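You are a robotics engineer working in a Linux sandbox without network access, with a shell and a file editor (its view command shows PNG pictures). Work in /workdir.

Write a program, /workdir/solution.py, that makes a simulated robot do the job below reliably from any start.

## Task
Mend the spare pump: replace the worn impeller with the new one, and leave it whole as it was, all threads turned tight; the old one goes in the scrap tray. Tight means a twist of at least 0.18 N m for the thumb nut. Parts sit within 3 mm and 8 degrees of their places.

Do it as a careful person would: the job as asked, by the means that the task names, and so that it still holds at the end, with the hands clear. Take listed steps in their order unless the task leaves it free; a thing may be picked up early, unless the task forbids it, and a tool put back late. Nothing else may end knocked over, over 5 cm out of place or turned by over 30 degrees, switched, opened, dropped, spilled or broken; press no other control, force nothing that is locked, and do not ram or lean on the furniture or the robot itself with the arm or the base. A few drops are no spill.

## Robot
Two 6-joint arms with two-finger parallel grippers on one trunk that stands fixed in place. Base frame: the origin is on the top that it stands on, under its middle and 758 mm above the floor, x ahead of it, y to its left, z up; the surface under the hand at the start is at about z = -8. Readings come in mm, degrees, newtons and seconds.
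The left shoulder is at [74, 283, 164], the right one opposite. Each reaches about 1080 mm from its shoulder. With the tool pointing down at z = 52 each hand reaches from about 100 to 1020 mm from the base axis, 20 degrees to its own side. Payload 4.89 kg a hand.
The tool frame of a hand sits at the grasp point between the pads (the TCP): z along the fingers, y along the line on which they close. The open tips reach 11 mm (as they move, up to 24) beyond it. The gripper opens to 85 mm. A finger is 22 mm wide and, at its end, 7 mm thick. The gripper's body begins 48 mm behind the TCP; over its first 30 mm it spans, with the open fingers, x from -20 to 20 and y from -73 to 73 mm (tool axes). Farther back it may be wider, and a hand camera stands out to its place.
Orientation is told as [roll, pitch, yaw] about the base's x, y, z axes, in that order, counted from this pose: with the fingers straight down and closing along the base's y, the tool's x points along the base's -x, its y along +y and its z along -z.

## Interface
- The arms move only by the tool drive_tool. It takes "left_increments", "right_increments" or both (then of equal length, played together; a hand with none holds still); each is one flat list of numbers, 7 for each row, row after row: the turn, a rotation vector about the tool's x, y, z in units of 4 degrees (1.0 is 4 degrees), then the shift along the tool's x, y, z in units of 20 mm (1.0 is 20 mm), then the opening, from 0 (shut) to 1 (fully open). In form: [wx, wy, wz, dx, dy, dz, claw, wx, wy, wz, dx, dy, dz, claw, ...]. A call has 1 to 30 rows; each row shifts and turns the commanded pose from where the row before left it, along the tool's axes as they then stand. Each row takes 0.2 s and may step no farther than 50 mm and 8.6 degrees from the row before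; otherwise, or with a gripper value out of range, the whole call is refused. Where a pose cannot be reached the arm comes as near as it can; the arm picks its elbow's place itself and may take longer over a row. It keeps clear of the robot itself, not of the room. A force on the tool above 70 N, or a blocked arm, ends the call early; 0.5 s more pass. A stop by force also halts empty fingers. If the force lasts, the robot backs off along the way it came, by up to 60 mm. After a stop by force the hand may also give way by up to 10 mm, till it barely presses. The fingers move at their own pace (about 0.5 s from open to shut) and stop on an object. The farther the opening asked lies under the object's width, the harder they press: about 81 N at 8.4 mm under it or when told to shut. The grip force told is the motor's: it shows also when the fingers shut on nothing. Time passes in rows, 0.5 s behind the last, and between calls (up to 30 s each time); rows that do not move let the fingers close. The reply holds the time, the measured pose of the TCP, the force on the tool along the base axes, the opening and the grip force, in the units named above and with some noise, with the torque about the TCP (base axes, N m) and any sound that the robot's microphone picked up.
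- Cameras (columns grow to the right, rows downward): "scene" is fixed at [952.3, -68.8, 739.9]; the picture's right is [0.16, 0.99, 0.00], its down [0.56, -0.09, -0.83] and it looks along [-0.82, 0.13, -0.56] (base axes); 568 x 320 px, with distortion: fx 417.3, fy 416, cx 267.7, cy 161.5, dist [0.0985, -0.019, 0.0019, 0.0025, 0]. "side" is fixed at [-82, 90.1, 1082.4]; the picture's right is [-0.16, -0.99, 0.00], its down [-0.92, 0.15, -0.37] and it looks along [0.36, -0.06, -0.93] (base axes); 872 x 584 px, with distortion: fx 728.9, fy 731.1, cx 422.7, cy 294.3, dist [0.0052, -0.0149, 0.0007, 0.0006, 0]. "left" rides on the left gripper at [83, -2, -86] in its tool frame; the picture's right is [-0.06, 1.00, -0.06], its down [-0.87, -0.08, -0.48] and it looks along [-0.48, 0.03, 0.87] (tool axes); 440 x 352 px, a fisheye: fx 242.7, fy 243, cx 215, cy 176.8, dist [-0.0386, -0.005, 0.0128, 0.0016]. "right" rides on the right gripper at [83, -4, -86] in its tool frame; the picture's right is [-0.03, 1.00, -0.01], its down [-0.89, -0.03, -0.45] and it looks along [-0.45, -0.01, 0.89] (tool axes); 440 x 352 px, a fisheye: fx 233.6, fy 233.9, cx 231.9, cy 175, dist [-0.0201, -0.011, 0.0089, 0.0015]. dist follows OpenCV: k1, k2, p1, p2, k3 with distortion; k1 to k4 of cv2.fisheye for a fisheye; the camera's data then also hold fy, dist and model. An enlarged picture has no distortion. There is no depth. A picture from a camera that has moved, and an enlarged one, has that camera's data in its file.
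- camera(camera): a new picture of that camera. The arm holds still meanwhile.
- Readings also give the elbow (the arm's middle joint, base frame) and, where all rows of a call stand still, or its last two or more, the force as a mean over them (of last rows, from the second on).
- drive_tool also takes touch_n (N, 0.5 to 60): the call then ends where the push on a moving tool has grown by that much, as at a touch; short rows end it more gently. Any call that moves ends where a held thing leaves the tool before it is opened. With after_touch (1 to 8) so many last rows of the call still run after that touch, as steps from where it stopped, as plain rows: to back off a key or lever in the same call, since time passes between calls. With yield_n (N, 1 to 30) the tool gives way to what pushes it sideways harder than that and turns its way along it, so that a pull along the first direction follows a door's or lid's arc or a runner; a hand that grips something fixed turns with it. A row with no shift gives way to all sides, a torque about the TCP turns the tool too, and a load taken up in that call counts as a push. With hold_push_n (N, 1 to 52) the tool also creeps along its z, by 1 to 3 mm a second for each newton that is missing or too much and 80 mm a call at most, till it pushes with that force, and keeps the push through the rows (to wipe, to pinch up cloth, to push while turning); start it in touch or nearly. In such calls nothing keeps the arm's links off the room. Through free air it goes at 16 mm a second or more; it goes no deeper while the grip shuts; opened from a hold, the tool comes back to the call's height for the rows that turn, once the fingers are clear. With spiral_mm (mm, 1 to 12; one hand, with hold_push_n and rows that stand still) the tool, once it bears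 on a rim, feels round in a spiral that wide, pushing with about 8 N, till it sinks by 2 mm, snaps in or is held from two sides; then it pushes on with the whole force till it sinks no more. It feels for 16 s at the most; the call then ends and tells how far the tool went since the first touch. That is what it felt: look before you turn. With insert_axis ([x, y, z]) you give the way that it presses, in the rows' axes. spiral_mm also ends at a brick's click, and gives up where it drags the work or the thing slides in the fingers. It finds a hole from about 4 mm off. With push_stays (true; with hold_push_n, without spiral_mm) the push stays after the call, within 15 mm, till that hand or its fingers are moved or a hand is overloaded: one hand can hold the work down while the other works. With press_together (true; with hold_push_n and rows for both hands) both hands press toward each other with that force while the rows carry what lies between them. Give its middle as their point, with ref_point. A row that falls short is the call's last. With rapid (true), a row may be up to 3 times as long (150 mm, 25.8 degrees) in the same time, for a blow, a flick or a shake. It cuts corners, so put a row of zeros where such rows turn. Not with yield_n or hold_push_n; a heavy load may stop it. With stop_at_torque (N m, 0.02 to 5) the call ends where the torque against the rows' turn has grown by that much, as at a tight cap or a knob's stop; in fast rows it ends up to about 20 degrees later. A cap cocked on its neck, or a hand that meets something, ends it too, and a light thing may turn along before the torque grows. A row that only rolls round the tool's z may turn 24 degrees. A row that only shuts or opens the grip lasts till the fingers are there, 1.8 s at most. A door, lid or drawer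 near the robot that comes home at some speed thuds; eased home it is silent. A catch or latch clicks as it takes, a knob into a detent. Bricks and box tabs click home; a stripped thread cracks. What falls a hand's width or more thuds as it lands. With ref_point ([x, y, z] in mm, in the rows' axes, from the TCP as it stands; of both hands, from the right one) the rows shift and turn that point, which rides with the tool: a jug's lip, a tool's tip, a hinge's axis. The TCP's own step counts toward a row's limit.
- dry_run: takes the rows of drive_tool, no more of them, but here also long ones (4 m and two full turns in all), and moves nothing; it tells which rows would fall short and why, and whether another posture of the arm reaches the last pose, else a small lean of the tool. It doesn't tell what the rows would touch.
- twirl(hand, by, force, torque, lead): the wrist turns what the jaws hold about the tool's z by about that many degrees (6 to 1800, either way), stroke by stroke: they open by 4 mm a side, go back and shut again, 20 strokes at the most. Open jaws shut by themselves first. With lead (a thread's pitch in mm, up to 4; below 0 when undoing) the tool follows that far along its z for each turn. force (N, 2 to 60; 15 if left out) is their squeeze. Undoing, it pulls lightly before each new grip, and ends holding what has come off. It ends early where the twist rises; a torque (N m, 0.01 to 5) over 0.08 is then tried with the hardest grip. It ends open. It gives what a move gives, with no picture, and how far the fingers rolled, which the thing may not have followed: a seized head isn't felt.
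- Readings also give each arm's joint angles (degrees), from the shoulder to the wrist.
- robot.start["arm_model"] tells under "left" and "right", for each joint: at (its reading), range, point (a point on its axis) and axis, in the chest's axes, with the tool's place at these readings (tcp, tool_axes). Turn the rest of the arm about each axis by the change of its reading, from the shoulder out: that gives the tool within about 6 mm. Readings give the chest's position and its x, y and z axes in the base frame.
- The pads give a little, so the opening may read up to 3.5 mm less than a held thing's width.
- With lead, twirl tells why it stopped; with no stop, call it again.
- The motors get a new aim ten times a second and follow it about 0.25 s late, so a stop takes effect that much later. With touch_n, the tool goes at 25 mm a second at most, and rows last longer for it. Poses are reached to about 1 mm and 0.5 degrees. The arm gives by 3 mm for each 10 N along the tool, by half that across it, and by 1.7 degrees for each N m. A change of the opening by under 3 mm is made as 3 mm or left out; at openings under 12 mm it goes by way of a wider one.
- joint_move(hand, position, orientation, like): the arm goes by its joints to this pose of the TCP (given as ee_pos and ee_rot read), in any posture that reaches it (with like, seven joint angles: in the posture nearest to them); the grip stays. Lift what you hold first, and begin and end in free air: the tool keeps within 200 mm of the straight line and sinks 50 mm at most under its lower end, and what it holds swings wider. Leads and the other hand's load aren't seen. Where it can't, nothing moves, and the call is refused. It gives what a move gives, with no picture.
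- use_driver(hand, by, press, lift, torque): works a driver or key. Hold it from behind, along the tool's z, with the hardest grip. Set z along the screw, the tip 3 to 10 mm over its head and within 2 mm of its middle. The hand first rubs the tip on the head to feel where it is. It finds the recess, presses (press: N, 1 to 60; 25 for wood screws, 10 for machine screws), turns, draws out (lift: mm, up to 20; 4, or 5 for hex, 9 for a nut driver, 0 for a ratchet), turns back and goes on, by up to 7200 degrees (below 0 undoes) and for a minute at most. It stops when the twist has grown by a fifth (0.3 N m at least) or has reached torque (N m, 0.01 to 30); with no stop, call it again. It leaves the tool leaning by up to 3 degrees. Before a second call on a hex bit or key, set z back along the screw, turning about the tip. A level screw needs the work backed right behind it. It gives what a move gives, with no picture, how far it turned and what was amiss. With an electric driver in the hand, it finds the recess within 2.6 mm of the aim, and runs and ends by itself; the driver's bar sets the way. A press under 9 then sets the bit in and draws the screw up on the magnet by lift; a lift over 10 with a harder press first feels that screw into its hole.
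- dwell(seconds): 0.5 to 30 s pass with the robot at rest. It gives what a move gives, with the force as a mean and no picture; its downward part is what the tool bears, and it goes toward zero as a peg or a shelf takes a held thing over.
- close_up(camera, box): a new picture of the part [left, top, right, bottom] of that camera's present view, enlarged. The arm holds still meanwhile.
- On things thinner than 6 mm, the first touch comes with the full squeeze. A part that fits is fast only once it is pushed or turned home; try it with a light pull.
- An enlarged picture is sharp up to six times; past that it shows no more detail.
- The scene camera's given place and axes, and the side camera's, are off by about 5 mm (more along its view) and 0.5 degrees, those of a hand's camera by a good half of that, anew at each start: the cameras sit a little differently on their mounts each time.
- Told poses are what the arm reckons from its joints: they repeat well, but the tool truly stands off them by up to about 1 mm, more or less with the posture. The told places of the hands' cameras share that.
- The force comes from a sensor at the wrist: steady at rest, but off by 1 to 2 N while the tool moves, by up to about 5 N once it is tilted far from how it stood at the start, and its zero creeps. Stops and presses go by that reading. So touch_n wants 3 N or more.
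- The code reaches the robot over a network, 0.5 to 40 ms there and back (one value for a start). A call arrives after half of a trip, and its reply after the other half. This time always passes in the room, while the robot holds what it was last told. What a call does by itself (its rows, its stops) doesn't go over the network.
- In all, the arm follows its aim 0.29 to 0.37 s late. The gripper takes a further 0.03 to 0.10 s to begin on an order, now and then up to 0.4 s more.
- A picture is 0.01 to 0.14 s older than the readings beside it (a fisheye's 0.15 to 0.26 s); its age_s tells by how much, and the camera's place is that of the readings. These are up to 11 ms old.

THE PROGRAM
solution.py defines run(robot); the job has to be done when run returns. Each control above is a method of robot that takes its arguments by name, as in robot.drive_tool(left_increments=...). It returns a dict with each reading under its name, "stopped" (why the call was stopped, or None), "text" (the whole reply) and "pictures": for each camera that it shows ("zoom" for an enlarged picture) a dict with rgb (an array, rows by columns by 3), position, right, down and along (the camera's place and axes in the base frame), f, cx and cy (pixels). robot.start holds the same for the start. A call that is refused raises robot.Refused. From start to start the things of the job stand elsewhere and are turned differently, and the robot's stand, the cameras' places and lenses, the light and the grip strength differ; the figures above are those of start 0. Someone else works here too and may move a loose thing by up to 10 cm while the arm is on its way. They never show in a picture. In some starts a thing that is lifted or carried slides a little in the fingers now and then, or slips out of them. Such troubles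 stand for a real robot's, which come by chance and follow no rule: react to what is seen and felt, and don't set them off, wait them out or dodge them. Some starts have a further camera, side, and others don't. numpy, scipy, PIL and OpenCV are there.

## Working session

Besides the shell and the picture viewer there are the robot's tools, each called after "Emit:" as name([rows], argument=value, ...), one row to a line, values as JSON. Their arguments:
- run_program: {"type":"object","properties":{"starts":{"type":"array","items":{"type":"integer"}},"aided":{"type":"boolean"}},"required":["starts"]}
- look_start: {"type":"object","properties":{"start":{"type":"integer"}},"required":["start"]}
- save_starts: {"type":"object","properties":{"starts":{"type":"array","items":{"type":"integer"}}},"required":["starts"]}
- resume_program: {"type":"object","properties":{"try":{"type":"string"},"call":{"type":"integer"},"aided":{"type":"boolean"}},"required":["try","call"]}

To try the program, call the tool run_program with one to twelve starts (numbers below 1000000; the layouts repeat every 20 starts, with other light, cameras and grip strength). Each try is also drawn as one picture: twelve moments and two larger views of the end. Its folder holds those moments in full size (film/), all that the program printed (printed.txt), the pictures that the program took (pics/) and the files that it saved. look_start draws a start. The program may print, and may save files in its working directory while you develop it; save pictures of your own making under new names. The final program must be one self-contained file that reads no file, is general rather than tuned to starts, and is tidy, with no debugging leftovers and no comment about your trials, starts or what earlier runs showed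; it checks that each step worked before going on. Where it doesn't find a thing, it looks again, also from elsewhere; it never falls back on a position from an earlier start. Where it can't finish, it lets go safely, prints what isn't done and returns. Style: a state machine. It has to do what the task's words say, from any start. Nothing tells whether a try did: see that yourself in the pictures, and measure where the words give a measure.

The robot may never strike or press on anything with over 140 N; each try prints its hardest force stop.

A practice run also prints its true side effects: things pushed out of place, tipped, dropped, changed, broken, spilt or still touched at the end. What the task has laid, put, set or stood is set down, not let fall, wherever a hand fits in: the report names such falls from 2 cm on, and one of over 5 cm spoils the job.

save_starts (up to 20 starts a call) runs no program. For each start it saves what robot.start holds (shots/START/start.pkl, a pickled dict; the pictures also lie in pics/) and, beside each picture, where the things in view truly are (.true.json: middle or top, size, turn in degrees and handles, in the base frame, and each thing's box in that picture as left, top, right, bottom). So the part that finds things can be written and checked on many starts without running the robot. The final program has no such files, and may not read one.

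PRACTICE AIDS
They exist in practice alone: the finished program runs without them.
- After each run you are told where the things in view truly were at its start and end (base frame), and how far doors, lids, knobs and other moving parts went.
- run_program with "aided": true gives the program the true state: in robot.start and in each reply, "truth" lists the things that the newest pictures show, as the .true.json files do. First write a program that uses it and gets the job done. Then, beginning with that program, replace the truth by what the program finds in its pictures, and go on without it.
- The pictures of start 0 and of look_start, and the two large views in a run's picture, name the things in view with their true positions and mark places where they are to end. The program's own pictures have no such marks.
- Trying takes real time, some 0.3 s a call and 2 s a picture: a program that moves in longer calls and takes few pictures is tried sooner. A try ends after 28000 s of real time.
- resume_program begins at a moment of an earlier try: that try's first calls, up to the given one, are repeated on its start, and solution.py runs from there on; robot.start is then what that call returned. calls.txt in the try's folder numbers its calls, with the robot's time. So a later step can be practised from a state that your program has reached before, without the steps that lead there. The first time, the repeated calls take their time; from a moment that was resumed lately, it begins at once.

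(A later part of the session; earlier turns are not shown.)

View /workdir/pics/sheetA.png

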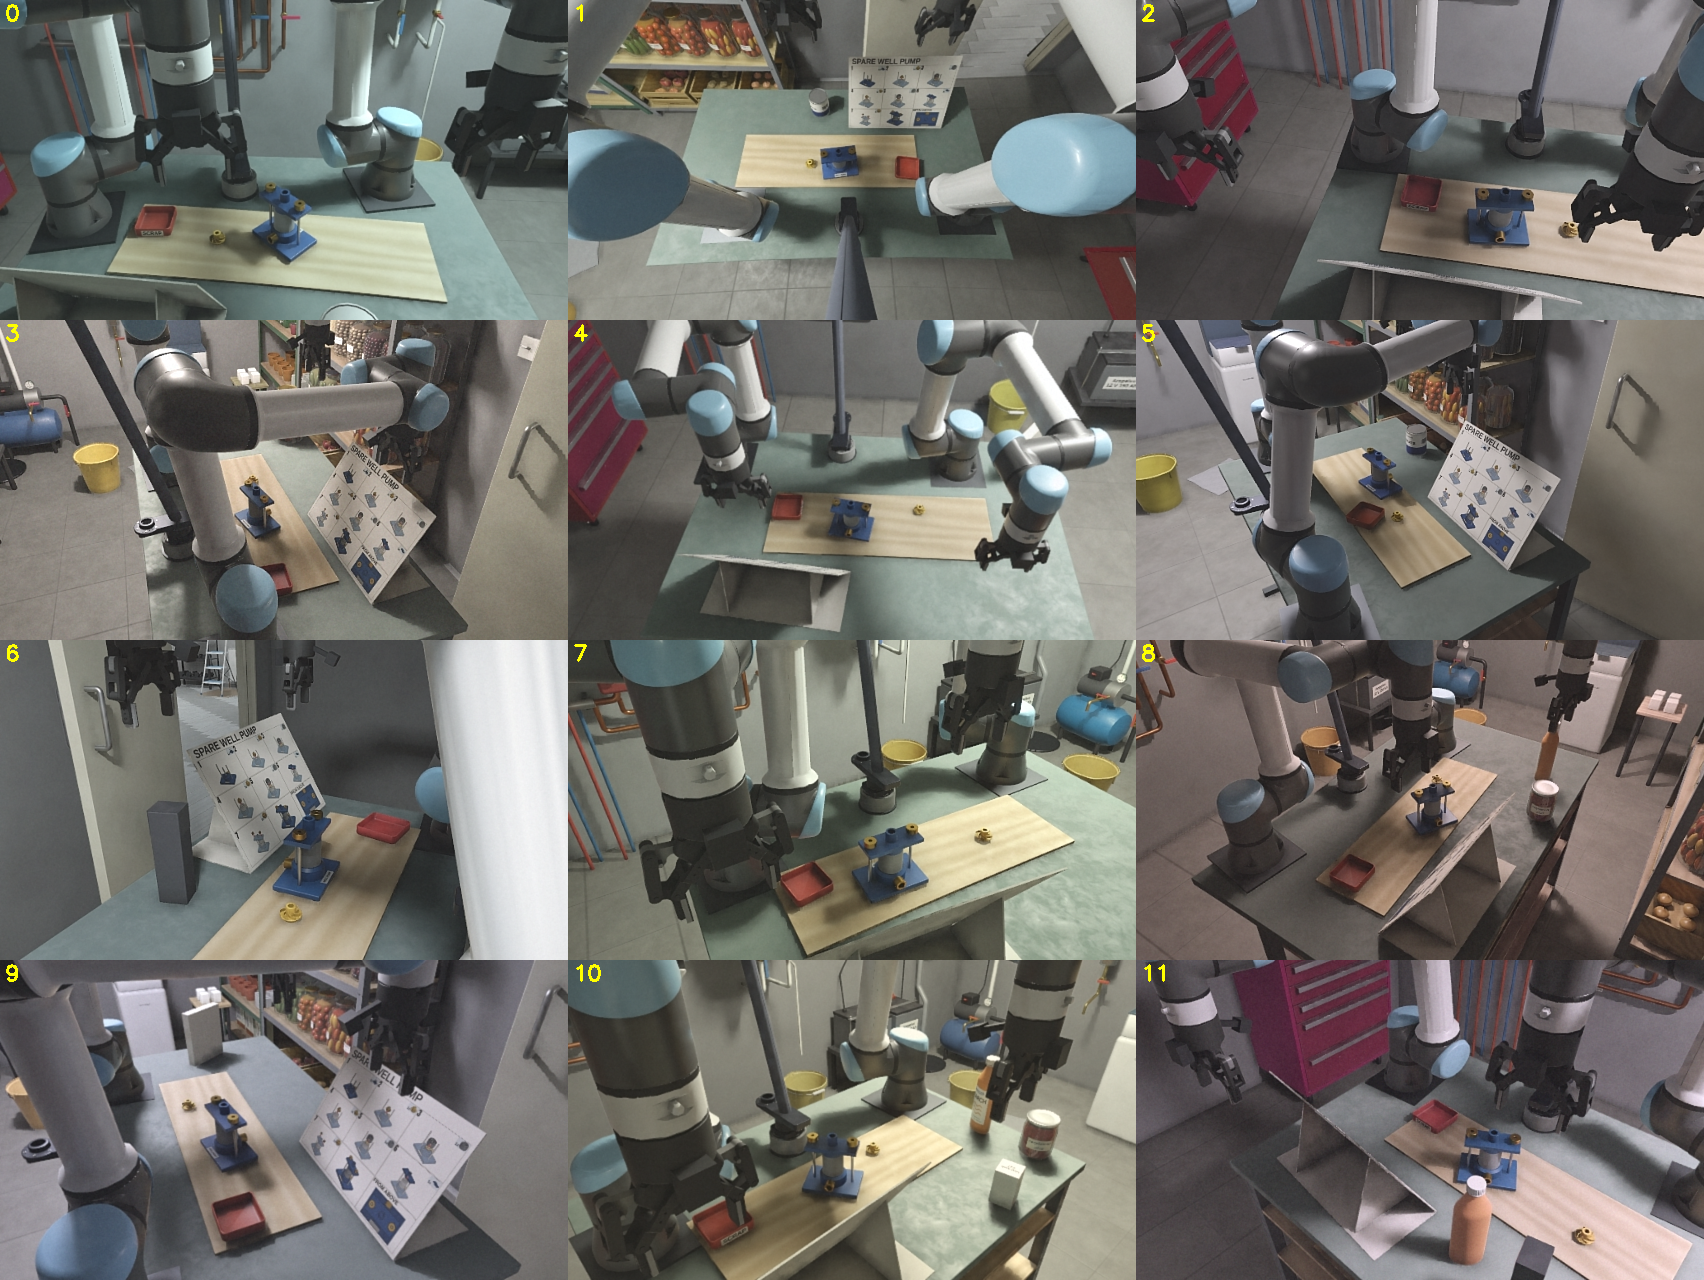

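View /workdir/pics/sheetB.png

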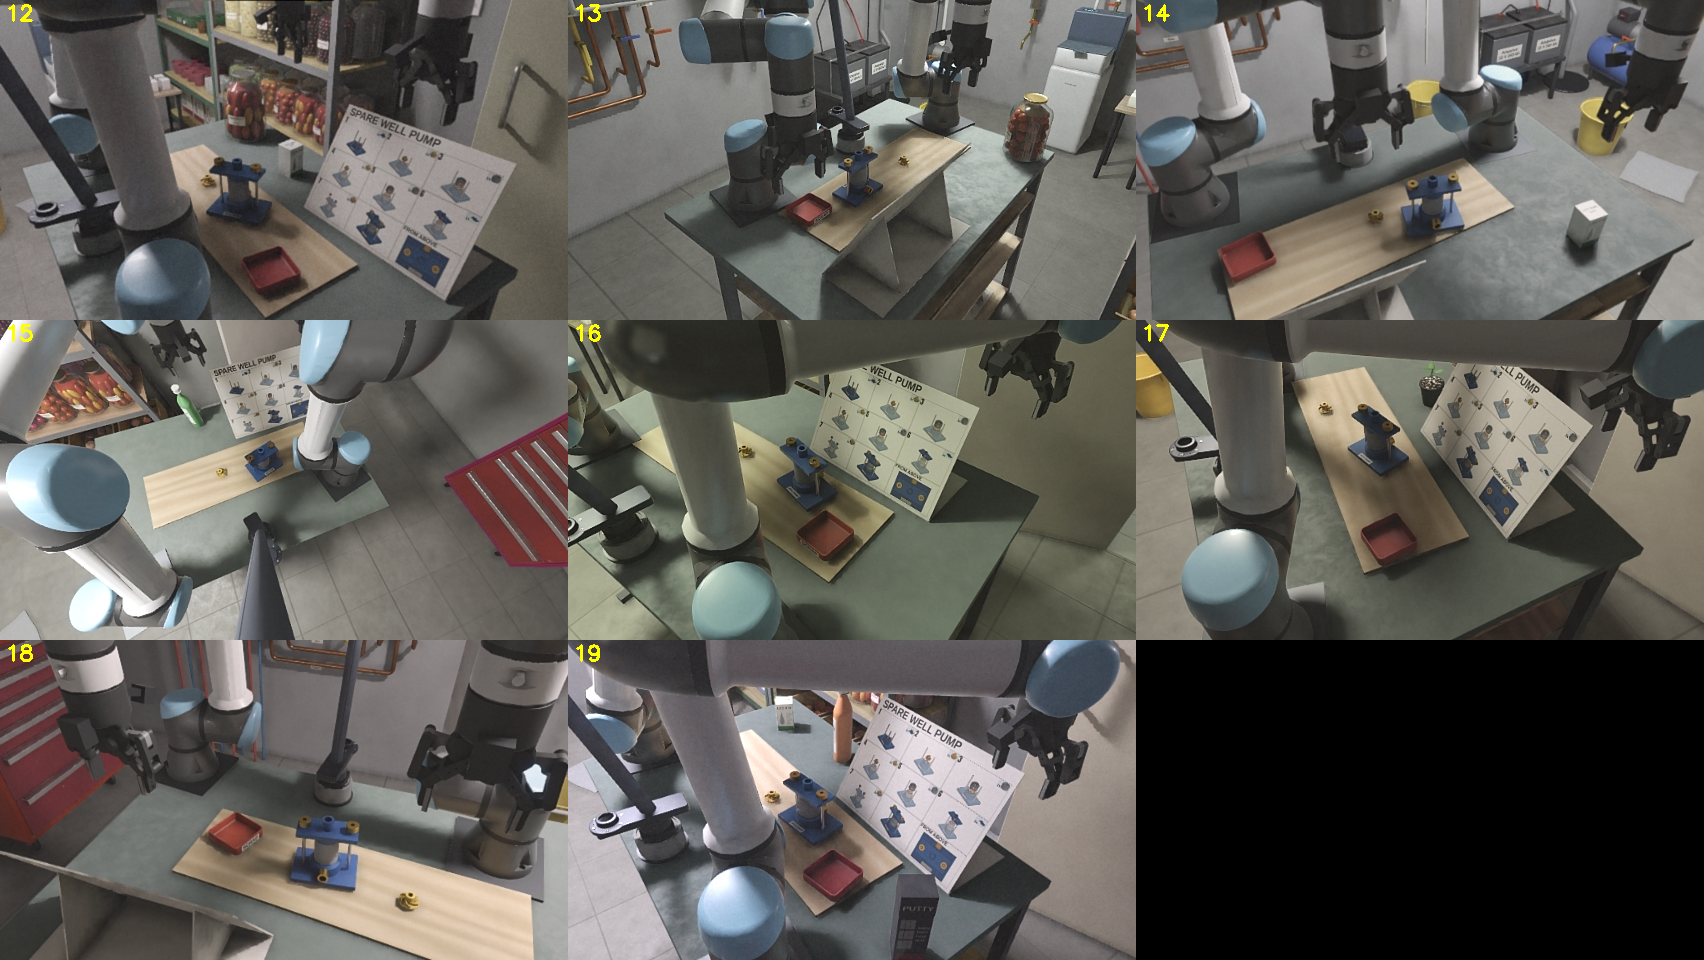

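```bash
cd /workdir; mkdir -p dev; cat > dev/base.py <<'E'
import math, pickle
import numpy as np, cv2
from scipy.spatial.transform import Rotation as Rot
DOWN = np.diag([-1.0, 1.0, -1.0])
def rot_of(rpy): return Rot.from_euler('xyz', rpy, degrees=True).as_matrix() @ DOWN
def rpy_of(R): return Rot.from_matrix(R @ DOWN).as_euler('xyz', degrees=True)
class Arm:
    def __init__(s, robot, side):
        s.r=robot; s.side=side; s.last=robot.start
        s.p=np.array(robot.start[side+'_ee_pos'],float); s.R=rot_of(robot.start[side+'_ee_rot']); s.claw=1.0
    def get(s,k): return s.last[s.side+'_'+k]
    def sync(s):
        s.p=np.array(s.get('ee_pos'),float); s.R=rot_of(s.get('ee_rot'))
    def rows(s,p,R,claw,step=40,turn=8):
        rv=Rot.from_matrix(s.R.T@R).as_rotvec()
        n=max(1,math.ceil(np.linalg.norm(p-s.p)/step),math.ceil(np.degrees(np.linalg.norm(rv))/turn))
        d=(p-s.p)/n; out=[]
        for i in range(n):
            out.append([*(np.degrees(rv)/n/4),*(s.R.T@d/20),claw])
            s.R=s.R@Rot.from_rotvec(rv/n).as_matrix(); s.p=s.p+d
        return out
    def go(s,p=None,R=None,claw=None,step=40,turn=8,**kw):
        p=s.p if p is None else np.array(p,float); R=s.R if R is None else R
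        if claw is not None: s.claw=claw
        rows=s.rows(p,R,s.claw,step,turn)
        for i in range(0,len(rows),30):
            s.last=s.r.drive_tool(**{s.side+'_increments':[float(x) for r in rows[i:i+30] for x in r]},**kw)
            if s.last['stopped']:
                print('STOP',s.last['stopped']); s.sync(); break
        print('go',np.round(p,1),np.round(rpy_of(R),1),'->',s.get('ee_pos'),s.get('ee_rot'),s.get('contact_force'),s.get('torque'),s.get('width'),s.get('grasp_force'),s.last['time_s'],list(s.last['pictures']))
        return s.last
E
cat > dev/e1.py <<'E'
def run(robot):
    print([m for m in dir(robot) if not m.startswith('_')])
    r=robot.close_up(camera='side',box=[467,86,777,290]); print(r['text']); print({k:(v if k!='rgb' else v.shape) for k,v in r['pictures']['zoom'].items()})
    r=robot.close_up(camera='side',box=[320,290,520,424])
    a=Arm(robot,'right')
    a.go([330,-250,380],rot_of([0,-15,-17]))
    print(a.last['text'])
    a.go([300,-250,300],rot_of([0,-15,-17]))
    r=robot.camera(camera='right'); print(r['text'])
    for box in ([100,40,230,144],[210,40,340,144],[100,120,230,224],[210,120,340,224]):
        r=robot.close_up(camera='right',box=box)
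    print(r['text']); print({k:(v if k!='rgb' else v.shape) for k,v in r['pictures']['zoom'].items()})
    a.go([204,-75,200],rot_of([0,0,90]))
    r=robot.camera(camera='right')
    a.go([204,-75,70],rot_of([0,0,90]))
    r=robot.camera(camera='right')
    r=robot.close_up(camera='right',box=[170,130,300,234])
    a.go([204,-75,220],rot_of([0,0,90]))
    a.go([226,86,200],rot_of([0,0,124]))
    r=robot.camera(camera='right')
    r=robot.close_up(camera='right',box=[110,70,350,262])
    print(r.get('truth'))
E
cat dev/base.py dev/e1.py > solution.py
```

```text
(no output)
```

Emit:
run_program(starts=[0], aided=true)

```text
start 0: the program ran to its end; ended at 11 s after 18 calls; force stops 0; side effects: none; picture: runs/002_start0/film.png
truly, at the start (base frame, mm): spare pump foot middle [226.0, 86.0, 68.0], turned -146.0 degrees; impeller middle [204.0, -75.0, 13.0], turned 151.0 degrees; stage bowl middle [226.0, 86.0, 62.0], turned -146.0 degrees; stage bowl middle [226.0, 86.0, 91.0], turned -146.0 degrees; pump head middle [226.0, 86.0, 125.0], turned -146.0 degrees; thumb nut middle [265.0, 112.0, 135.0], turned 136.0 degrees; thumb nut middle [187.0, 60.0, 133.0], turned -44.0 degrees; scrap top [119.0, -225.0, 4.0], turned 80.0 degrees; spare pump leaflet middle [429.0, -286.0, 118.0], turned -107.0 degrees; grey primer tin middle [577.0, 124.0, 63.0], turned -66.0 degrees
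truly, at the end (base frame, mm): spare pump foot middle [226.0, 86.0, 68.0], turned -146.0 degrees; impeller middle [204.0, -75.0, 13.0], turned 151.0 degrees; stage bowl middle [226.0, 86.0, 62.0], turned -146.0 degrees; stage bowl middle [226.0, 86.0, 91.0], turned -146.0 degrees; pump head middle [226.0, 86.0, 125.0], turned -146.0 degrees; thumb nut middle [265.0, 112.0, 135.0], turned 136.0 degrees; thumb nut middle [187.0, 60.0, 133.0], turned -44.0 degrees; scrap top [119.0, -225.0, 4.0], turned 80.0 degrees; pump parts board middle [240.0, 60.0, -4.0], turned -106.0 degrees; grey primer tin middle [577.0, 124.0, 63.0], turned -66.0 degrees; scrap tray middle [119.0, -225.0, 13.0], turned 80.0 degrees; spare pump leaflet middle [429.0, -286.0, 118.0], turned -107.0 degrees
0, 0.5, 1.1] [-0.05, 0.18, -0.02] 85.1 0.1 3.2 []
taken
3.09 times; it has an f, cx and cy of its own
{'position': array([ 201.4, -224.9,  361.9]), 'right': array([0.3187, 0.9478, 0.0134]), 'down': array([ 0.7028, -0.2457,  0.6676]), 'along': array([ 0.636 , -0.2034, -0.7444]), 'f': 722.4, 'cx': 69.2, 'cy': 230.6, 'age_s': 0.18, 'rgb': (440, 440, 3)}
go [204. -75. 200.] [ 0.  0. 90.] -> [204.1, -75.0, 200.0] [0.0, 0.0, 90.0] [0.1, 0.0, 0.9] [0.03, 0.0, 0.01] 85.1 0.0 6.7 []
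go [204. -75.  70.] [ 0.  0. 90.] -> [204.6, -75.1, 70.8] [0.1, 0.0, 89.8] [0.0, 0.9, 0.9] [-0.12, 0.0, 0.02] 85.1 0.0 8.2 []
go [204. -75. 220.] [ 0.  0. 90.] -> [204.2, -75.2, 220.5] [0.0, -0.2, 89.8] [0.9, 0.4, -0.1] [-0.05, 0.14, -0.01] 85.1 0.0 9.6 []
go [226.  86. 200.] [  0.   0. 124.] -> [226.5, 85.7, 199.8] [0.1, 0.1, 124.1] [-0.3, 0.1, 0.7] [-0.01, -0.06, 0.0] 85.1 0.0 11.2 []
[{'name': 'spare pump foot', 'centre': [226.0, 86.0, 68.0], 'size': [135.0, 95.0, 137.0], 'yaw': -146.0, 'tilt': 0, 'foot_top_z': [0.0, 136.0]}, {'name': 'impeller', 'centre': [204.0, -75.0, 13.0], 'size': [39.0, 39.0, 27.0], 'yaw': 151.0, 'tilt': 0, 'foot_top_z': [0.0, 27.0]}, {'name': 'stage bowl', 'centre': [226.0, 86.0, 62.0], 'size': [50.0, 50.0, 34.0], 'yaw': -146.0, 'tilt': 0, 'foot_top_z': [45.0, 79.0]}, {'name': 'stage bowl', 'centre': [226.0, 86.0, 91.0], 'size': [50.0, 50.0, 34.0], 'yaw': -146.0, 'tilt': 0, 'foot_top_z': [73.0, 108.0]}, {'name': 'pump head', 'centre': [226.0, 86.0, 125.0], 'size': [121.0, 52.0, 46.0], 'yaw': -146.0, 'tilt': 0, 'foot_top_z': [102.0, 148.0]}, {'name': 'thumb nut', 'centre': [265.0, 112.0, 135.0], 'size': [24.0, 24.0, 17.0], 'yaw': 136.0, 'tilt': 0, 'foot_top_z': [126.0, 143.0]}, {'name': 'thumb nut', 'centre': [187.0, 60.0, 133.0], 'size': [24.0, 24.0, 17.0], 'yaw': -44.0, 'tilt': 0, 'foot_top_z': [124.0, 141.0]}, {'name': 'scrap', 'top': [119.0, -225.0, 4.0], 'size': [83.0, 83.0], 'yaw': 80.0}, {'name': 'pump parts board', 'centre': [240.0, 60.0, -4.0], 'size': [741.0, 239.0, 8.0], 'yaw': -106.0, 'tilt': 0, 'foot_top_z': [-8.0, 0.0]}, {'name': 'grey primer tin', 'centre': [577.0, 124.0, 63.0], 'size': [105.0, 105.0, 143.0], 'yaw': -66.0, 'tilt': 0, 'foot_top_z': [-8.0, 135.0]}, {'name': 'scrap tray', 'centre': [119.0, -225.0, 13.0], 'size': [88.0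, 88.0, 26.0], 'yaw': 80.0, 'tilt': 0, 'foot_top_z': [0.0, 26.0]}, {'name': 'spare pump leaflet', 'centre': [429.0, -286.0, 118.0], 'size': [400.0, 184.0, 253.0], 'yaw': -107.0, 'tilt': 0, 'foot_top_z': [-8.0, 245.0]}]
```

```bash
cd /workdir; ls -R runs/002_start0; head -c 3500 runs/002_start0/printed.txt; cat runs/002_start0/calls.txt | cut -c1-200
```

```text
runs/002_start0:
calls.txt
film
film.png
pics
printed.txt
solution.py

runs/002_start0/film:
00_0s.png
01_0s.png
02_0s.png
03_7s.png
04_7s.png
05_7s.png
06_7s.png
07_7s.png
08_7s.png
09_11s.png
10_11s.png
11_11s.png

runs/002_start0/pics:
000_left.json
000_left.png
000_right.json
000_right.png
000_scene.json
000_scene.png
000_side.json
000_side.png
001_zoom.json
001_zoom.png
002_zoom.json
002_zoom.png
005_right.json
005_right.png
006_zoom.json
006_zoom.png
007_zoom.json
007_zoom.png
008_zoom.json
008_zoom.png
009_zoom.json
009_zoom.png
012_right.json
012_right.png
014_right.json
014_right.png
015_zoom.json
015_zoom.png
018_right.json
018_right.png
019_zoom.json
019_zoom.png
['Refused', 'start']
2.82 times; it has an f, cx and cy of its own
{'position': array([ -82. ,   90.1, 1082.4]), 'right': array([-0.1642, -0.9864,  0.    ]), 'down': array([-0.9164,  0.1526, -0.37  ]), 'along': array([ 0.365 , -0.0608, -0.929 ]), 'f': 2052.1, 'cx': -124.7, 'cy': 590.0, 'age_s': 0.024, 'rgb': (583, 872, 3)}
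go [ 330. -250.  380.] [ -0. -15. -17.] -> [329.6, -250.1, 379.7] [0.2, -14.9, -17.2] [0.3, 0.0, 0.9] [-0.01, 0.06, -0.01] 85.1 0.1 2.0 []
time_s: 2.0
left_ee_pos: [509.3, 329.8, 388.3]
left_ee_rot: [0.0, 0.0, 0.0]
left_contact_force: [-0.1, 0.3, 0.1]
left_torque: [-0.04, -0.02, 0.0]
left_width: 85.1
left_grasp_force: 0.0
left_joint angles: [-5.7, -6.9, 0.0, 90.4, 83.5, 90.0, -5.7]
left_elbow: [10.0, 408.0, 586.1]
right_ee_pos: [329.6, -250.1, 379.7]
right_ee_rot: [0.2, -14.9, -17.2]
right_contact_force: [0.3, 0.0, 0.9]
right_torque: [-0.01, 0.06, -0.01]
right_width: 85.1
right_grasp_force: 0.1
right_joint angles: [13.3, -33.6, 0.0, 112.9, 92.3, 97.3, 29.6]
right_elbow: [-170.9, -467.0, 518.0]
right joints allow a turn about the tool's z of: [140.0, -200.0]
chest position: [-0.1, 0.1, 164.0]
chest axes: [[1.0, -0.0001, 0.0], [0.0001, 1.0, 0.0], [0.0, 0.0, 1.0]]
go [ 300. -250.  300.] [ -0. -15. -17.] -> [300.4, -250.2, 300.3] [0.0, -15.1, -17.1] [1.0, 0.5, 1.1] [-0.05, 0.18, -0.02] 85.1 0.1 3.2 []
taken
3.09 times; it has an f, cx and cy of its own
{'position': array([ 201.4, -224.9,  361.9]), 'right': array([0.3187, 0.9478, 0.0134]), 'down': array([ 0.7028, -0.2457,  0.6676]), 'along': array([ 0.636 , -0.2034, -0.7444]), 'f': 722.4, 'cx': 69.2, 'cy': 230.6, 'age_s': 0.18, 'rgb': (440, 440, 3)}
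go [204. -75. 200.] [ 0.  0. 90.] -> [204.1, -75.0, 200.0] [0.0, 0.0, 90.0] [0.1, 0.0, 0.9] [0.03, 0.0, 0.01] 85.1 0.0 6.7 []
go [204. -75.  70.] [ 0.  0. 90.] -> [204.6, -75.1, 70.8] [0.1, 0.0, 89.8] [0.0, 0.9, 0.9] [-0.12, 0.0, 0.02] 85.1 0.0 8.2 []
go [204. -75. 220.] [ 0.  0. 90.] -> [204.2, -75.2, 220.5] [0.0, -0.2, 89.8] [0.9, 0.4, -0.1] [-0.05, 0.14, -0.01] 85.1 0.0 9.6 []
go [226.  86. 200.] [  0.   0. 124.] -> [226.5, 85.7, 199.8] [0.1, 0.1, 124.1] [-0.3, 0.1, 0.7] [-0.01, -0.06, 0.0] 85.1 0.0 11.2 []
[{'name': 'spare pump foot', 'centre': [226.0, 86.0, 68.0], 'size': [135.0, 95.0, 137.0], 'yaw': -146.0, 'tilt': 0, 'foot_top_z': [0.0, 136.0]}, {'name': 'impeller', 'centre': [204.0, -75.0, 13.0], 'size': [39.0, 39.0, 27.0], 'yaw': 151.0, 'tilt': 0, 'foot_top_z': [0.0, 27.0]}, {'name': 'stage bowl', 'centre': [226.0, 86.0, 62.0], 'size': [50.0, 50.0, 34.0], 'yaw': -146.0, 'tilt': 0, 'foot_top_z': [45.0, 79.0]}, {'name': 'stage bowl', 'centre': [226.0, 86.0, 91.0], 'size': [50.0, 50.0, 34.0], 'yaw': -146.0, 'tilt': 0, 'foot_top_z': [73.0, 108.0]}, {'name': 'pump head', 'centre': [226.0, 86.0, 125.0], 'size': [121.0, 52.0, 46.0], 'yaw': -146.0, 'tilt': 0, 'foot_top_z': [102.0, 148.0]}, {'name': 'thumb nut', 'centre': [265.0, 112.0, 135.0], 'size': [24.0, 24.0, 17.0], 'yaw': 136.0, 'tilt': 0, 'foot_top_z': [126.0, 143.0]}, {'name': 'thumb nut', 'centre': [187.0, 60.0, 133.0], 'size': [24.0, 24.0, 17.0], 'yaw': -44.0, 'tilt': 0, 'foot_top_z': [124.0, 141.0]}, {'name': 'scrap', 'top': [119.0, -225.0, 4.0], 'size': [83.0, 83.0], 'yaw': 80.0}, {'name': 'pump parts board', 'centre': [240.0, 60.0, -4.0], 'size': [741.0, 239.0, 8.0], 'yaw': -106.0, 'tilt': 0, 'foot_top_z': [-8.0, 0.0]}, {'name': 'grey primer tin', 'centre': [577.0, 124.0, 63.0], 'size': [105.0, 105.0, 143.0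], 'yaw': -66.0, 'tilt': 0, 'foot_top_z': [-8.0, 135.0]}, 1 0.1 s close_up
2 0.1 s close_up
3 2.0 s drive_tool
4 3.2 s drive_tool
5 3.2 s camera
6 3.2 s close_up
7 3.3 s close_up
8 3.3 s close_up
9 3.3 s close_up
10 6.7 s drive_tool
11 6.7 s camera
12 8.2 s drive_tool
13 8.2 s camera
14 8.2 s close_up
15 9.6 s drive_tool
16 11.2 s drive_tool
17 11.2 s camera
18 11.2 s close_up
```

View /workdir/runs/002_start0/pics/001_zoom.png

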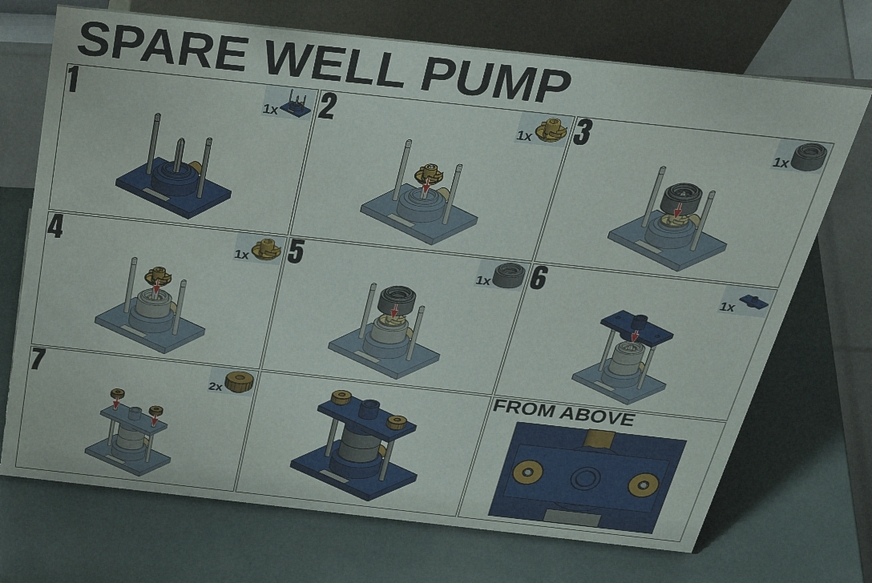

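```bash
cd /workdir; cat > dev/sheet.py <<'E'
import sys,cv2,numpy as np,os
def sheet(out,files,cols,scale=1.0,label=True):
    ims=[cv2.imread(f) if isinstance(f,str) else f for f in files]
    h=max(i.shape[0] for i in ims); w=max(i.shape[1] for i in ims)
    rows=(len(ims)+cols-1)//cols
    S=np.zeros((rows*h,cols*w,3),np.uint8)
    for k,i in enumerate(ims):
        y,x=k//cols*h,k%cols*w
        S[y:y+i.shape[0],x:x+i.shape[1]]=i
        if label and isinstance(files[k],str):
            p=files[k].split('/')
            cv2.putText(S,(p[-3][4:]+' ' if len(p)>2 else '')+p[-1][:-4],(x+3,y+int(14/min(scale,1))),0,0.45/min(scale,1),(0,255,255),1 if scale>0.7 else 2)
    if scale!=1: S=cv2.resize(S,None,fx=scale,fy=scale,interpolation=cv2.INTER_AREA if scale<1 else cv2.INTER_CUBIC)
    cv2.imwrite(out,S)
if __name__=='__main__':
    sheet('/workdir/pics/v.png',sys.argv[3:],int(sys.argv[1]),float(sys.argv[2]))
E
P=runs/002_start0/pics; python3 dev/sheet.py 3 1 $P/006_zoom.png $P/007_zoom.png $P/014_right.png $P/008_zoom.png $P/009_zoom.png $P/015_zoom.png $P/012_right.png $P/018_right.png $P/019_zoom.png
```

```text
(no output)
```

View /workdir/pics/v.png

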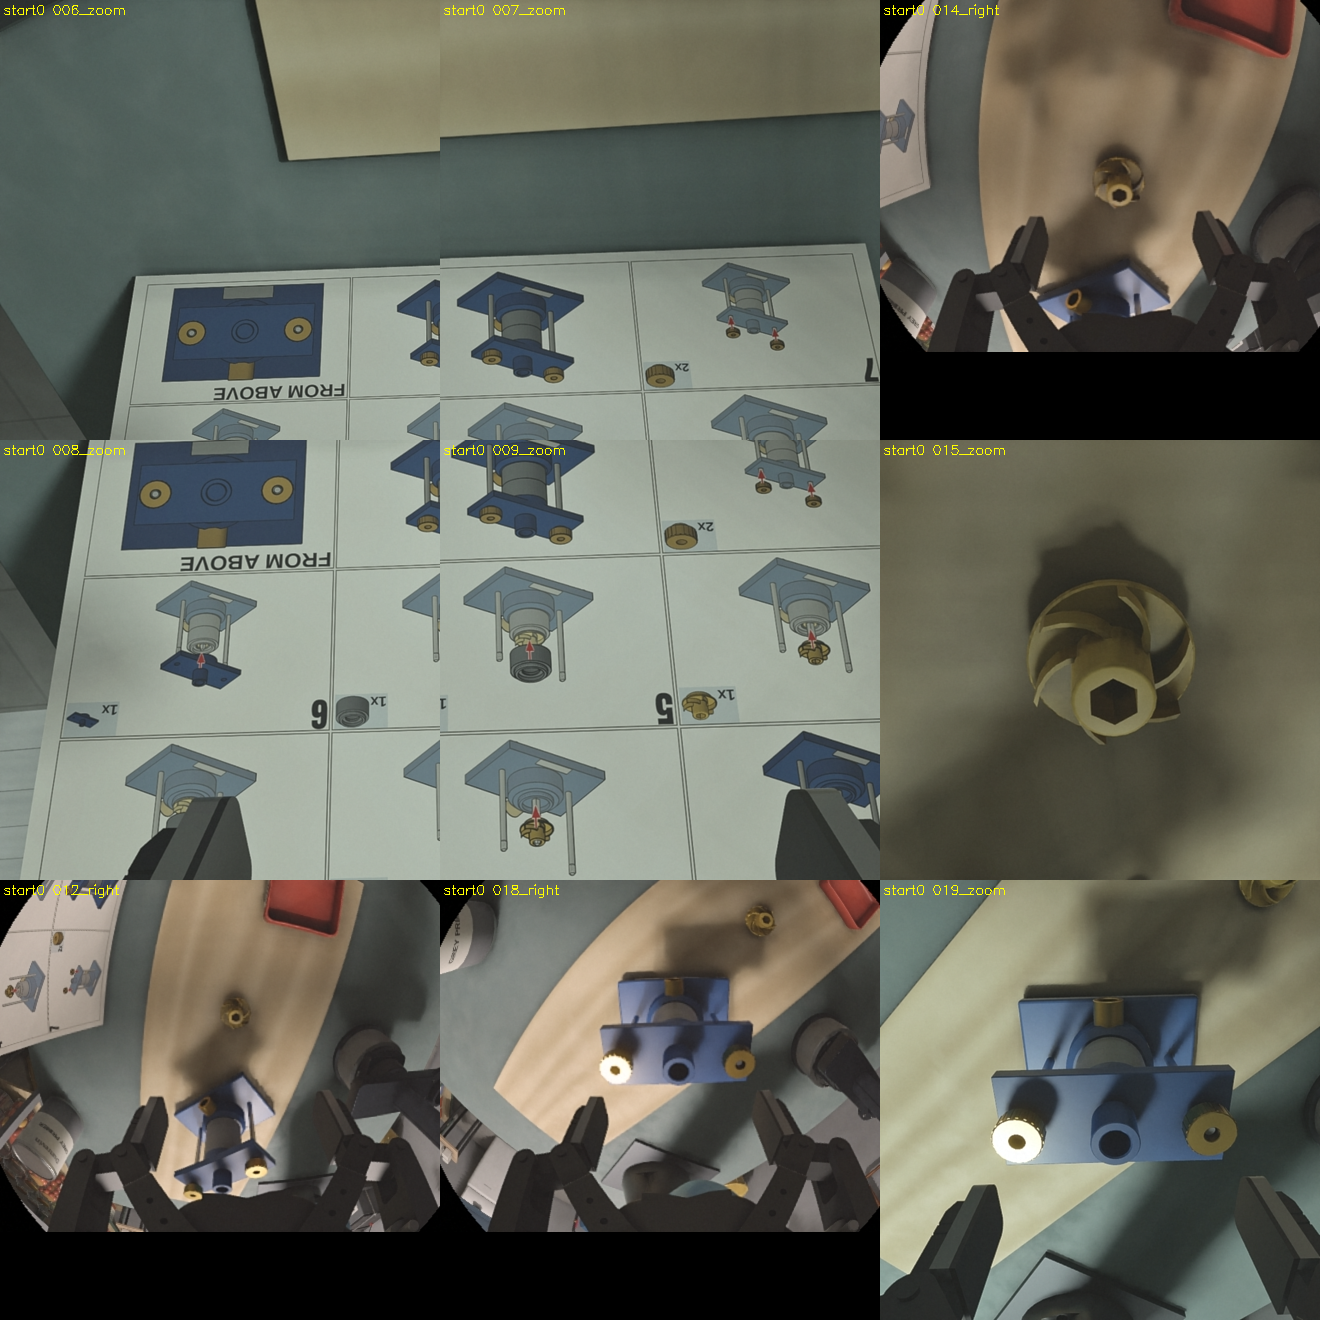

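```bash
cd /workdir; cat > dev/e2.py <<'E'
def reach(w): return 24-57.15*(1-math.sqrt(1-(w/114.3-0.1)**2))
def extra(r): return [l for l in r['text'].split('\n') if not l.startswith(('right','chest','left_elbow'))]
def tr(r,name): return [(t['centre'],t['yaw'],t['tilt'],t['foot_top_z']) for t in r.get('truth',[]) if t['name']==name]
def run(robot):
    r=robot.close_up(camera='scene',box=[230,175,340,265])
    a=Arm(robot,'left'); b=Arm(robot,'right')
    b.go([450,-450,420])
    a.go([260,260,300],rot_of([0,0,-56]))
    a.go([226-70*0.56,86+70*0.83,160],rot_of([0,-45,-56]))
    robot.camera(camera='left')
    robot.close_up(camera='left',box=[110,20,330,240])
    a.go([226-70*0.56,86+70*0.83,230],rot_of([0,0,-56]))
    for k,(x,y,top) in enumerate([(265,112,143),(187,60,141)]):
        a.go([x,y,top+45],rot_of([0,0,-146]),claw=40/85)
        a.go([x,y,top-10+23.6],step=10)
        r=robot.close_up(camera='left',box=[130,170,300,340]); print(tr(r,'thumb nut'))
        for i in range(3):
            a.last=robot.twirl(hand='left',by=-1800,lead=-1.5,force=25); print(extra(a.last), a.last['stopped'])
            r=robot.close_up(camera='left',box=[130,170,300,340]); print(tr(r,'thumb nut'),tr(r,'spare pump foot'))
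            if a.get('grasp_force')>3: break
        a.sync(); a.claw=(a.get('width')-3)/85
        a.go(a.p+[0,0,30],step=5,touch_n=10); print(extra(a.last))
        r=robot.close_up(camera='left',box=[130,170,300,340]); print(tr(r,'thumb nut'))
        r=robot.close_up(camera='scene',box=[230,155,340,245])
        a.go([300-60*k,230,200],rot_of([0,0,-90]))
        a.go([300-60*k,230,45])
        a.go([300-60*k,230,20],touch_n=4,step=3); print(extra(a.last))
        a.go(claw=40/85)
        a.go([300-60*k,230,200])
E
cat dev/base.py dev/e2.py > solution.py
```

```text
(no output)
```

Emit:
run_program(starts=[0], aided=true)

```text
start 0: the program crashed; ended at 15 s after 13 calls; force stops 0; side effects: none; picture: runs/003_start0/film.png
truly, at the start (base frame, mm): spare pump foot middle [226.0, 86.0, 68.0], turned -146.0 degrees; impeller middle [204.0, -75.0, 13.0], turned 151.0 degrees; stage bowl middle [226.0, 86.0, 62.0], turned -146.0 degrees; stage bowl middle [226.0, 86.0, 91.0], turned -146.0 degrees; pump head middle [226.0, 86.0, 125.0], turned -146.0 degrees; thumb nut middle [265.0, 112.0, 135.0], turned 136.0 degrees; thumb nut middle [187.0, 60.0, 133.0], turned -44.0 degrees; scrap top [119.0, -225.0, 4.0], turned 80.0 degrees; spare pump leaflet middle [429.0, -286.0, 118.0], turned -107.0 degrees; grey primer tin middle [577.0, 124.0, 63.0], turned -66.0 degrees
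truly, at the end (base frame, mm): spare pump foot middle [226.0, 86.0, 68.0], turned -146.0 degrees; impeller middle [204.0, -75.0, 13.0], turned 151.0 degrees; stage bowl middle [226.0, 86.0, 62.0], turned -146.0 degrees; stage bowl middle [226.0, 86.0, 91.0], turned -146.0 degrees; pump head middle [226.0, 86.0, 125.0], turned -146.0 degrees; thumb nut middle [265.0, 112.0, 135.0], turned 136.0 degrees; thumb nut middle [187.0, 60.0, 133.0], turned -44.0 degrees; scrap top [119.0, -225.0, 4.0], turned 80.0 degrees; pump parts board middle [240.0, 60.0, -4.0], turned -106.0 degrees; grey primer tin middle [577.0, 124.0, 63.0], turned -66.0 degrees; spare pump leaflet middle [429.0, -286.0, 118.0], turned -107.0 degrees; scrap tray middle [119.0, -225.0, 13.0], turned 80.0 degrees
go [ 450. -450.  420.] [ 0.1  0.  -0.1] -> [448.8, -449.7, 419.7] [0.4, -0.1, -0.1] [0.2, 0.6, 0.6] [-0.09, 0.05, -0.02] 85.1 0.1 2.5 []
go [260. 260. 300.] [  0.   0. -56.] -> [259.2, 260.6, 299.4] [0.2, -0.1, -56.1] [0.1, 0.0, -0.1] [-0.01, 0.0, 0.0] 85.1 0.0 4.5 []
go [186.8 144.1 160. ] [  0. -45. -56.] -> [205.1, 173.8, 195.3] [0.5, -33.6, -56.2] [-0.9, 0.8, -0.5] [-0.1, -0.17, 0.06] 85.1 0.1 6.0 []
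go [186.8 144.1 230. ] [  0.   0. -56.] -> [213.4, 162.1, 263.0] [0.2, 11.1, -56.0] [0.0, -0.3, -0.1] [0.02, -0.01, -0.02] 85.1 0.2 7.9 []
go [265. 112. 188.] [   0.    0. -146.] -> [286.0, 137.6, 208.3] [-11.4, 0.1, -146.1] [-0.1, 0.0, 0.4] [-0.04, -0.02, -0.01] 40.0 0.0 10.9 []
go [265.  112.  156.6] [   0.    0. -146.] -> [282.1, 142.8, 178.3] [-11.3, 0.1, -146.0] [0.2, -0.2, 0.7] [-0.01, 0.01, 0.0] 40.0 0.0 12.3 []
[([265.0, 112.0, 135.0], 136.0, 0, [126.0, 143.0]), ([187.0, 60.0, 133.0], -44.0, 0, [124.0, 141.0])]
['time_s: 14.7', 'left_ee_pos: [282.1, 142.8, 178.2]', 'left_ee_rot: [-11.3, 0.1, -146.0]', 'left_contact_force: [0.3, 0.0, 0.9]', 'left_mean force: [0.13, -0.1, 0.69]', 'left_torque: [-0.04, 0.02, 0.0]', 'left_width: 0.0', 'left_grasp_force: 64.3', 'left_joint angles: [32.5, -11.1, 0.0, 123.2, 101.8, 94.6, -113.1]', 'fingers rolled: 0.0', 'strokes: 0', 'stopped: the jaws are shut, and hold nothing'] the jaws are shut, and hold nothing
[([265.0, 112.0, 135.0], 136.0, 0, [126.0, 143.0]), ([187.0, 60.0, 133.0], -44.0, 0, [124.0, 141.0])] [([226.0, 86.0, 68.0], -146.0, 0, [0.0, 136.0])]
Traceback (most recent call last):
  File "solution.py", line 53, in run
    a.go(a.p+[0,0,30],step=5,touch_n=10); print(extra(a.last))
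    ~~~~^^^^^^^^^^^^^^^^^^^^^^^^^^^^^^^^
  File "solution.py", line 27, in go
    s.last=s.r.drive_tool(**{s.side+'_increments':[float(x) for r in rows[i:i+30] for x in r]},**kw)
           ~~~~~~~~~~~~~~^^^^^^^^^^^^^^^^^^^^^^^^^^^^^^^^^^^^^^^^^^^^^^^^^^^^^^^^^^^^^^^^^^^^^^^^^^^
Refused: -0.03529411764705882 is not a number from 0 to 1
```

```bash
cd /workdir; D=$(ls -d runs/* | tail -1); cat $D/printed.txt; ls $D/pics/*.png
```

```text
go [ 450. -450.  420.] [ 0.1  0.  -0.1] -> [448.8, -449.7, 419.7] [0.4, -0.1, -0.1] [0.2, 0.6, 0.6] [-0.09, 0.05, -0.02] 85.1 0.1 2.5 []
go [260. 260. 300.] [  0.   0. -56.] -> [259.2, 260.6, 299.4] [0.2, -0.1, -56.1] [0.1, 0.0, -0.1] [-0.01, 0.0, 0.0] 85.1 0.0 4.5 []
go [186.8 144.1 160. ] [  0. -45. -56.] -> [205.1, 173.8, 195.3] [0.5, -33.6, -56.2] [-0.9, 0.8, -0.5] [-0.1, -0.17, 0.06] 85.1 0.1 6.0 []
go [186.8 144.1 230. ] [  0.   0. -56.] -> [213.4, 162.1, 263.0] [0.2, 11.1, -56.0] [0.0, -0.3, -0.1] [0.02, -0.01, -0.02] 85.1 0.2 7.9 []
go [265. 112. 188.] [   0.    0. -146.] -> [286.0, 137.6, 208.3] [-11.4, 0.1, -146.1] [-0.1, 0.0, 0.4] [-0.04, -0.02, -0.01] 40.0 0.0 10.9 []
go [265.  112.  156.6] [   0.    0. -146.] -> [282.1, 142.8, 178.3] [-11.3, 0.1, -146.0] [0.2, -0.2, 0.7] [-0.01, 0.01, 0.0] 40.0 0.0 12.3 []
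[([265.0, 112.0, 135.0], 136.0, 0, [126.0, 143.0]), ([187.0, 60.0, 133.0], -44.0, 0, [124.0, 141.0])]
['time_s: 14.7', 'left_ee_pos: [282.1, 142.8, 178.2]', 'left_ee_rot: [-11.3, 0.1, -146.0]', 'left_contact_force: [0.3, 0.0, 0.9]', 'left_mean force: [0.13, -0.1, 0.69]', 'left_torque: [-0.04, 0.02, 0.0]', 'left_width: 0.0', 'left_grasp_force: 64.3', 'left_joint angles: [32.5, -11.1, 0.0, 123.2, 101.8, 94.6, -113.1]', 'fingers rolled: 0.0', 'strokes: 0', 'stopped: the jaws are shut, and hold nothing'] the jaws are shut, and hold nothing
[([265.0, 112.0, 135.0], 136.0, 0, [126.0, 143.0]), ([187.0, 60.0, 133.0], -44.0, 0, [124.0, 141.0])] [([226.0, 86.0, 68.0], -146.0, 0, [0.0, 136.0])]
Traceback (most recent call last):
  File "solution.py", line 53, in run
    a.go(a.p+[0,0,30],step=5,touch_n=10); print(extra(a.last))
    ~~~~^^^^^^^^^^^^^^^^^^^^^^^^^^^^^^^^
  File "solution.py", line 27, in go
    s.last=s.r.drive_tool(**{s.side+'_increments':[float(x) for r in rows[i:i+30] for x in r]},**kw)
           ~~~~~~~~~~~~~~^^^^^^^^^^^^^^^^^^^^^^^^^^^^^^^^^^^^^^^^^^^^^^^^^^^^^^^^^^^^^^^^^^^^^^^^^^^
Refused: -0.03529411764705882 is not a number from 0 to 1
runs/003_start0/pics/000_left.png
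runs/003_start0/pics/000_right.png
runs/003_start0/pics/000_scene.png
runs/003_start0/pics/000_side.png
runs/003_start0/pics/001_zoom.png
runs/003_start0/pics/006_left.png
runs/003_start0/pics/007_zoom.png
runs/003_start0/pics/012_zoom.png
runs/003_start0/pics/014_zoom.png
```

```bash
cd /workdir; P=runs/003_start0/pics; python3 dev/sheet.py 2 1 $P/001_zoom.png $P/007_zoom.png runs/003_start0/film/05*.png runs/002_start0/pics/002_zoom.png; python3 -c "
import cv2;print(cv2.imread('runs/003_start0/film.png').shape)"
```

```text
(1000, 1280, 3)
```

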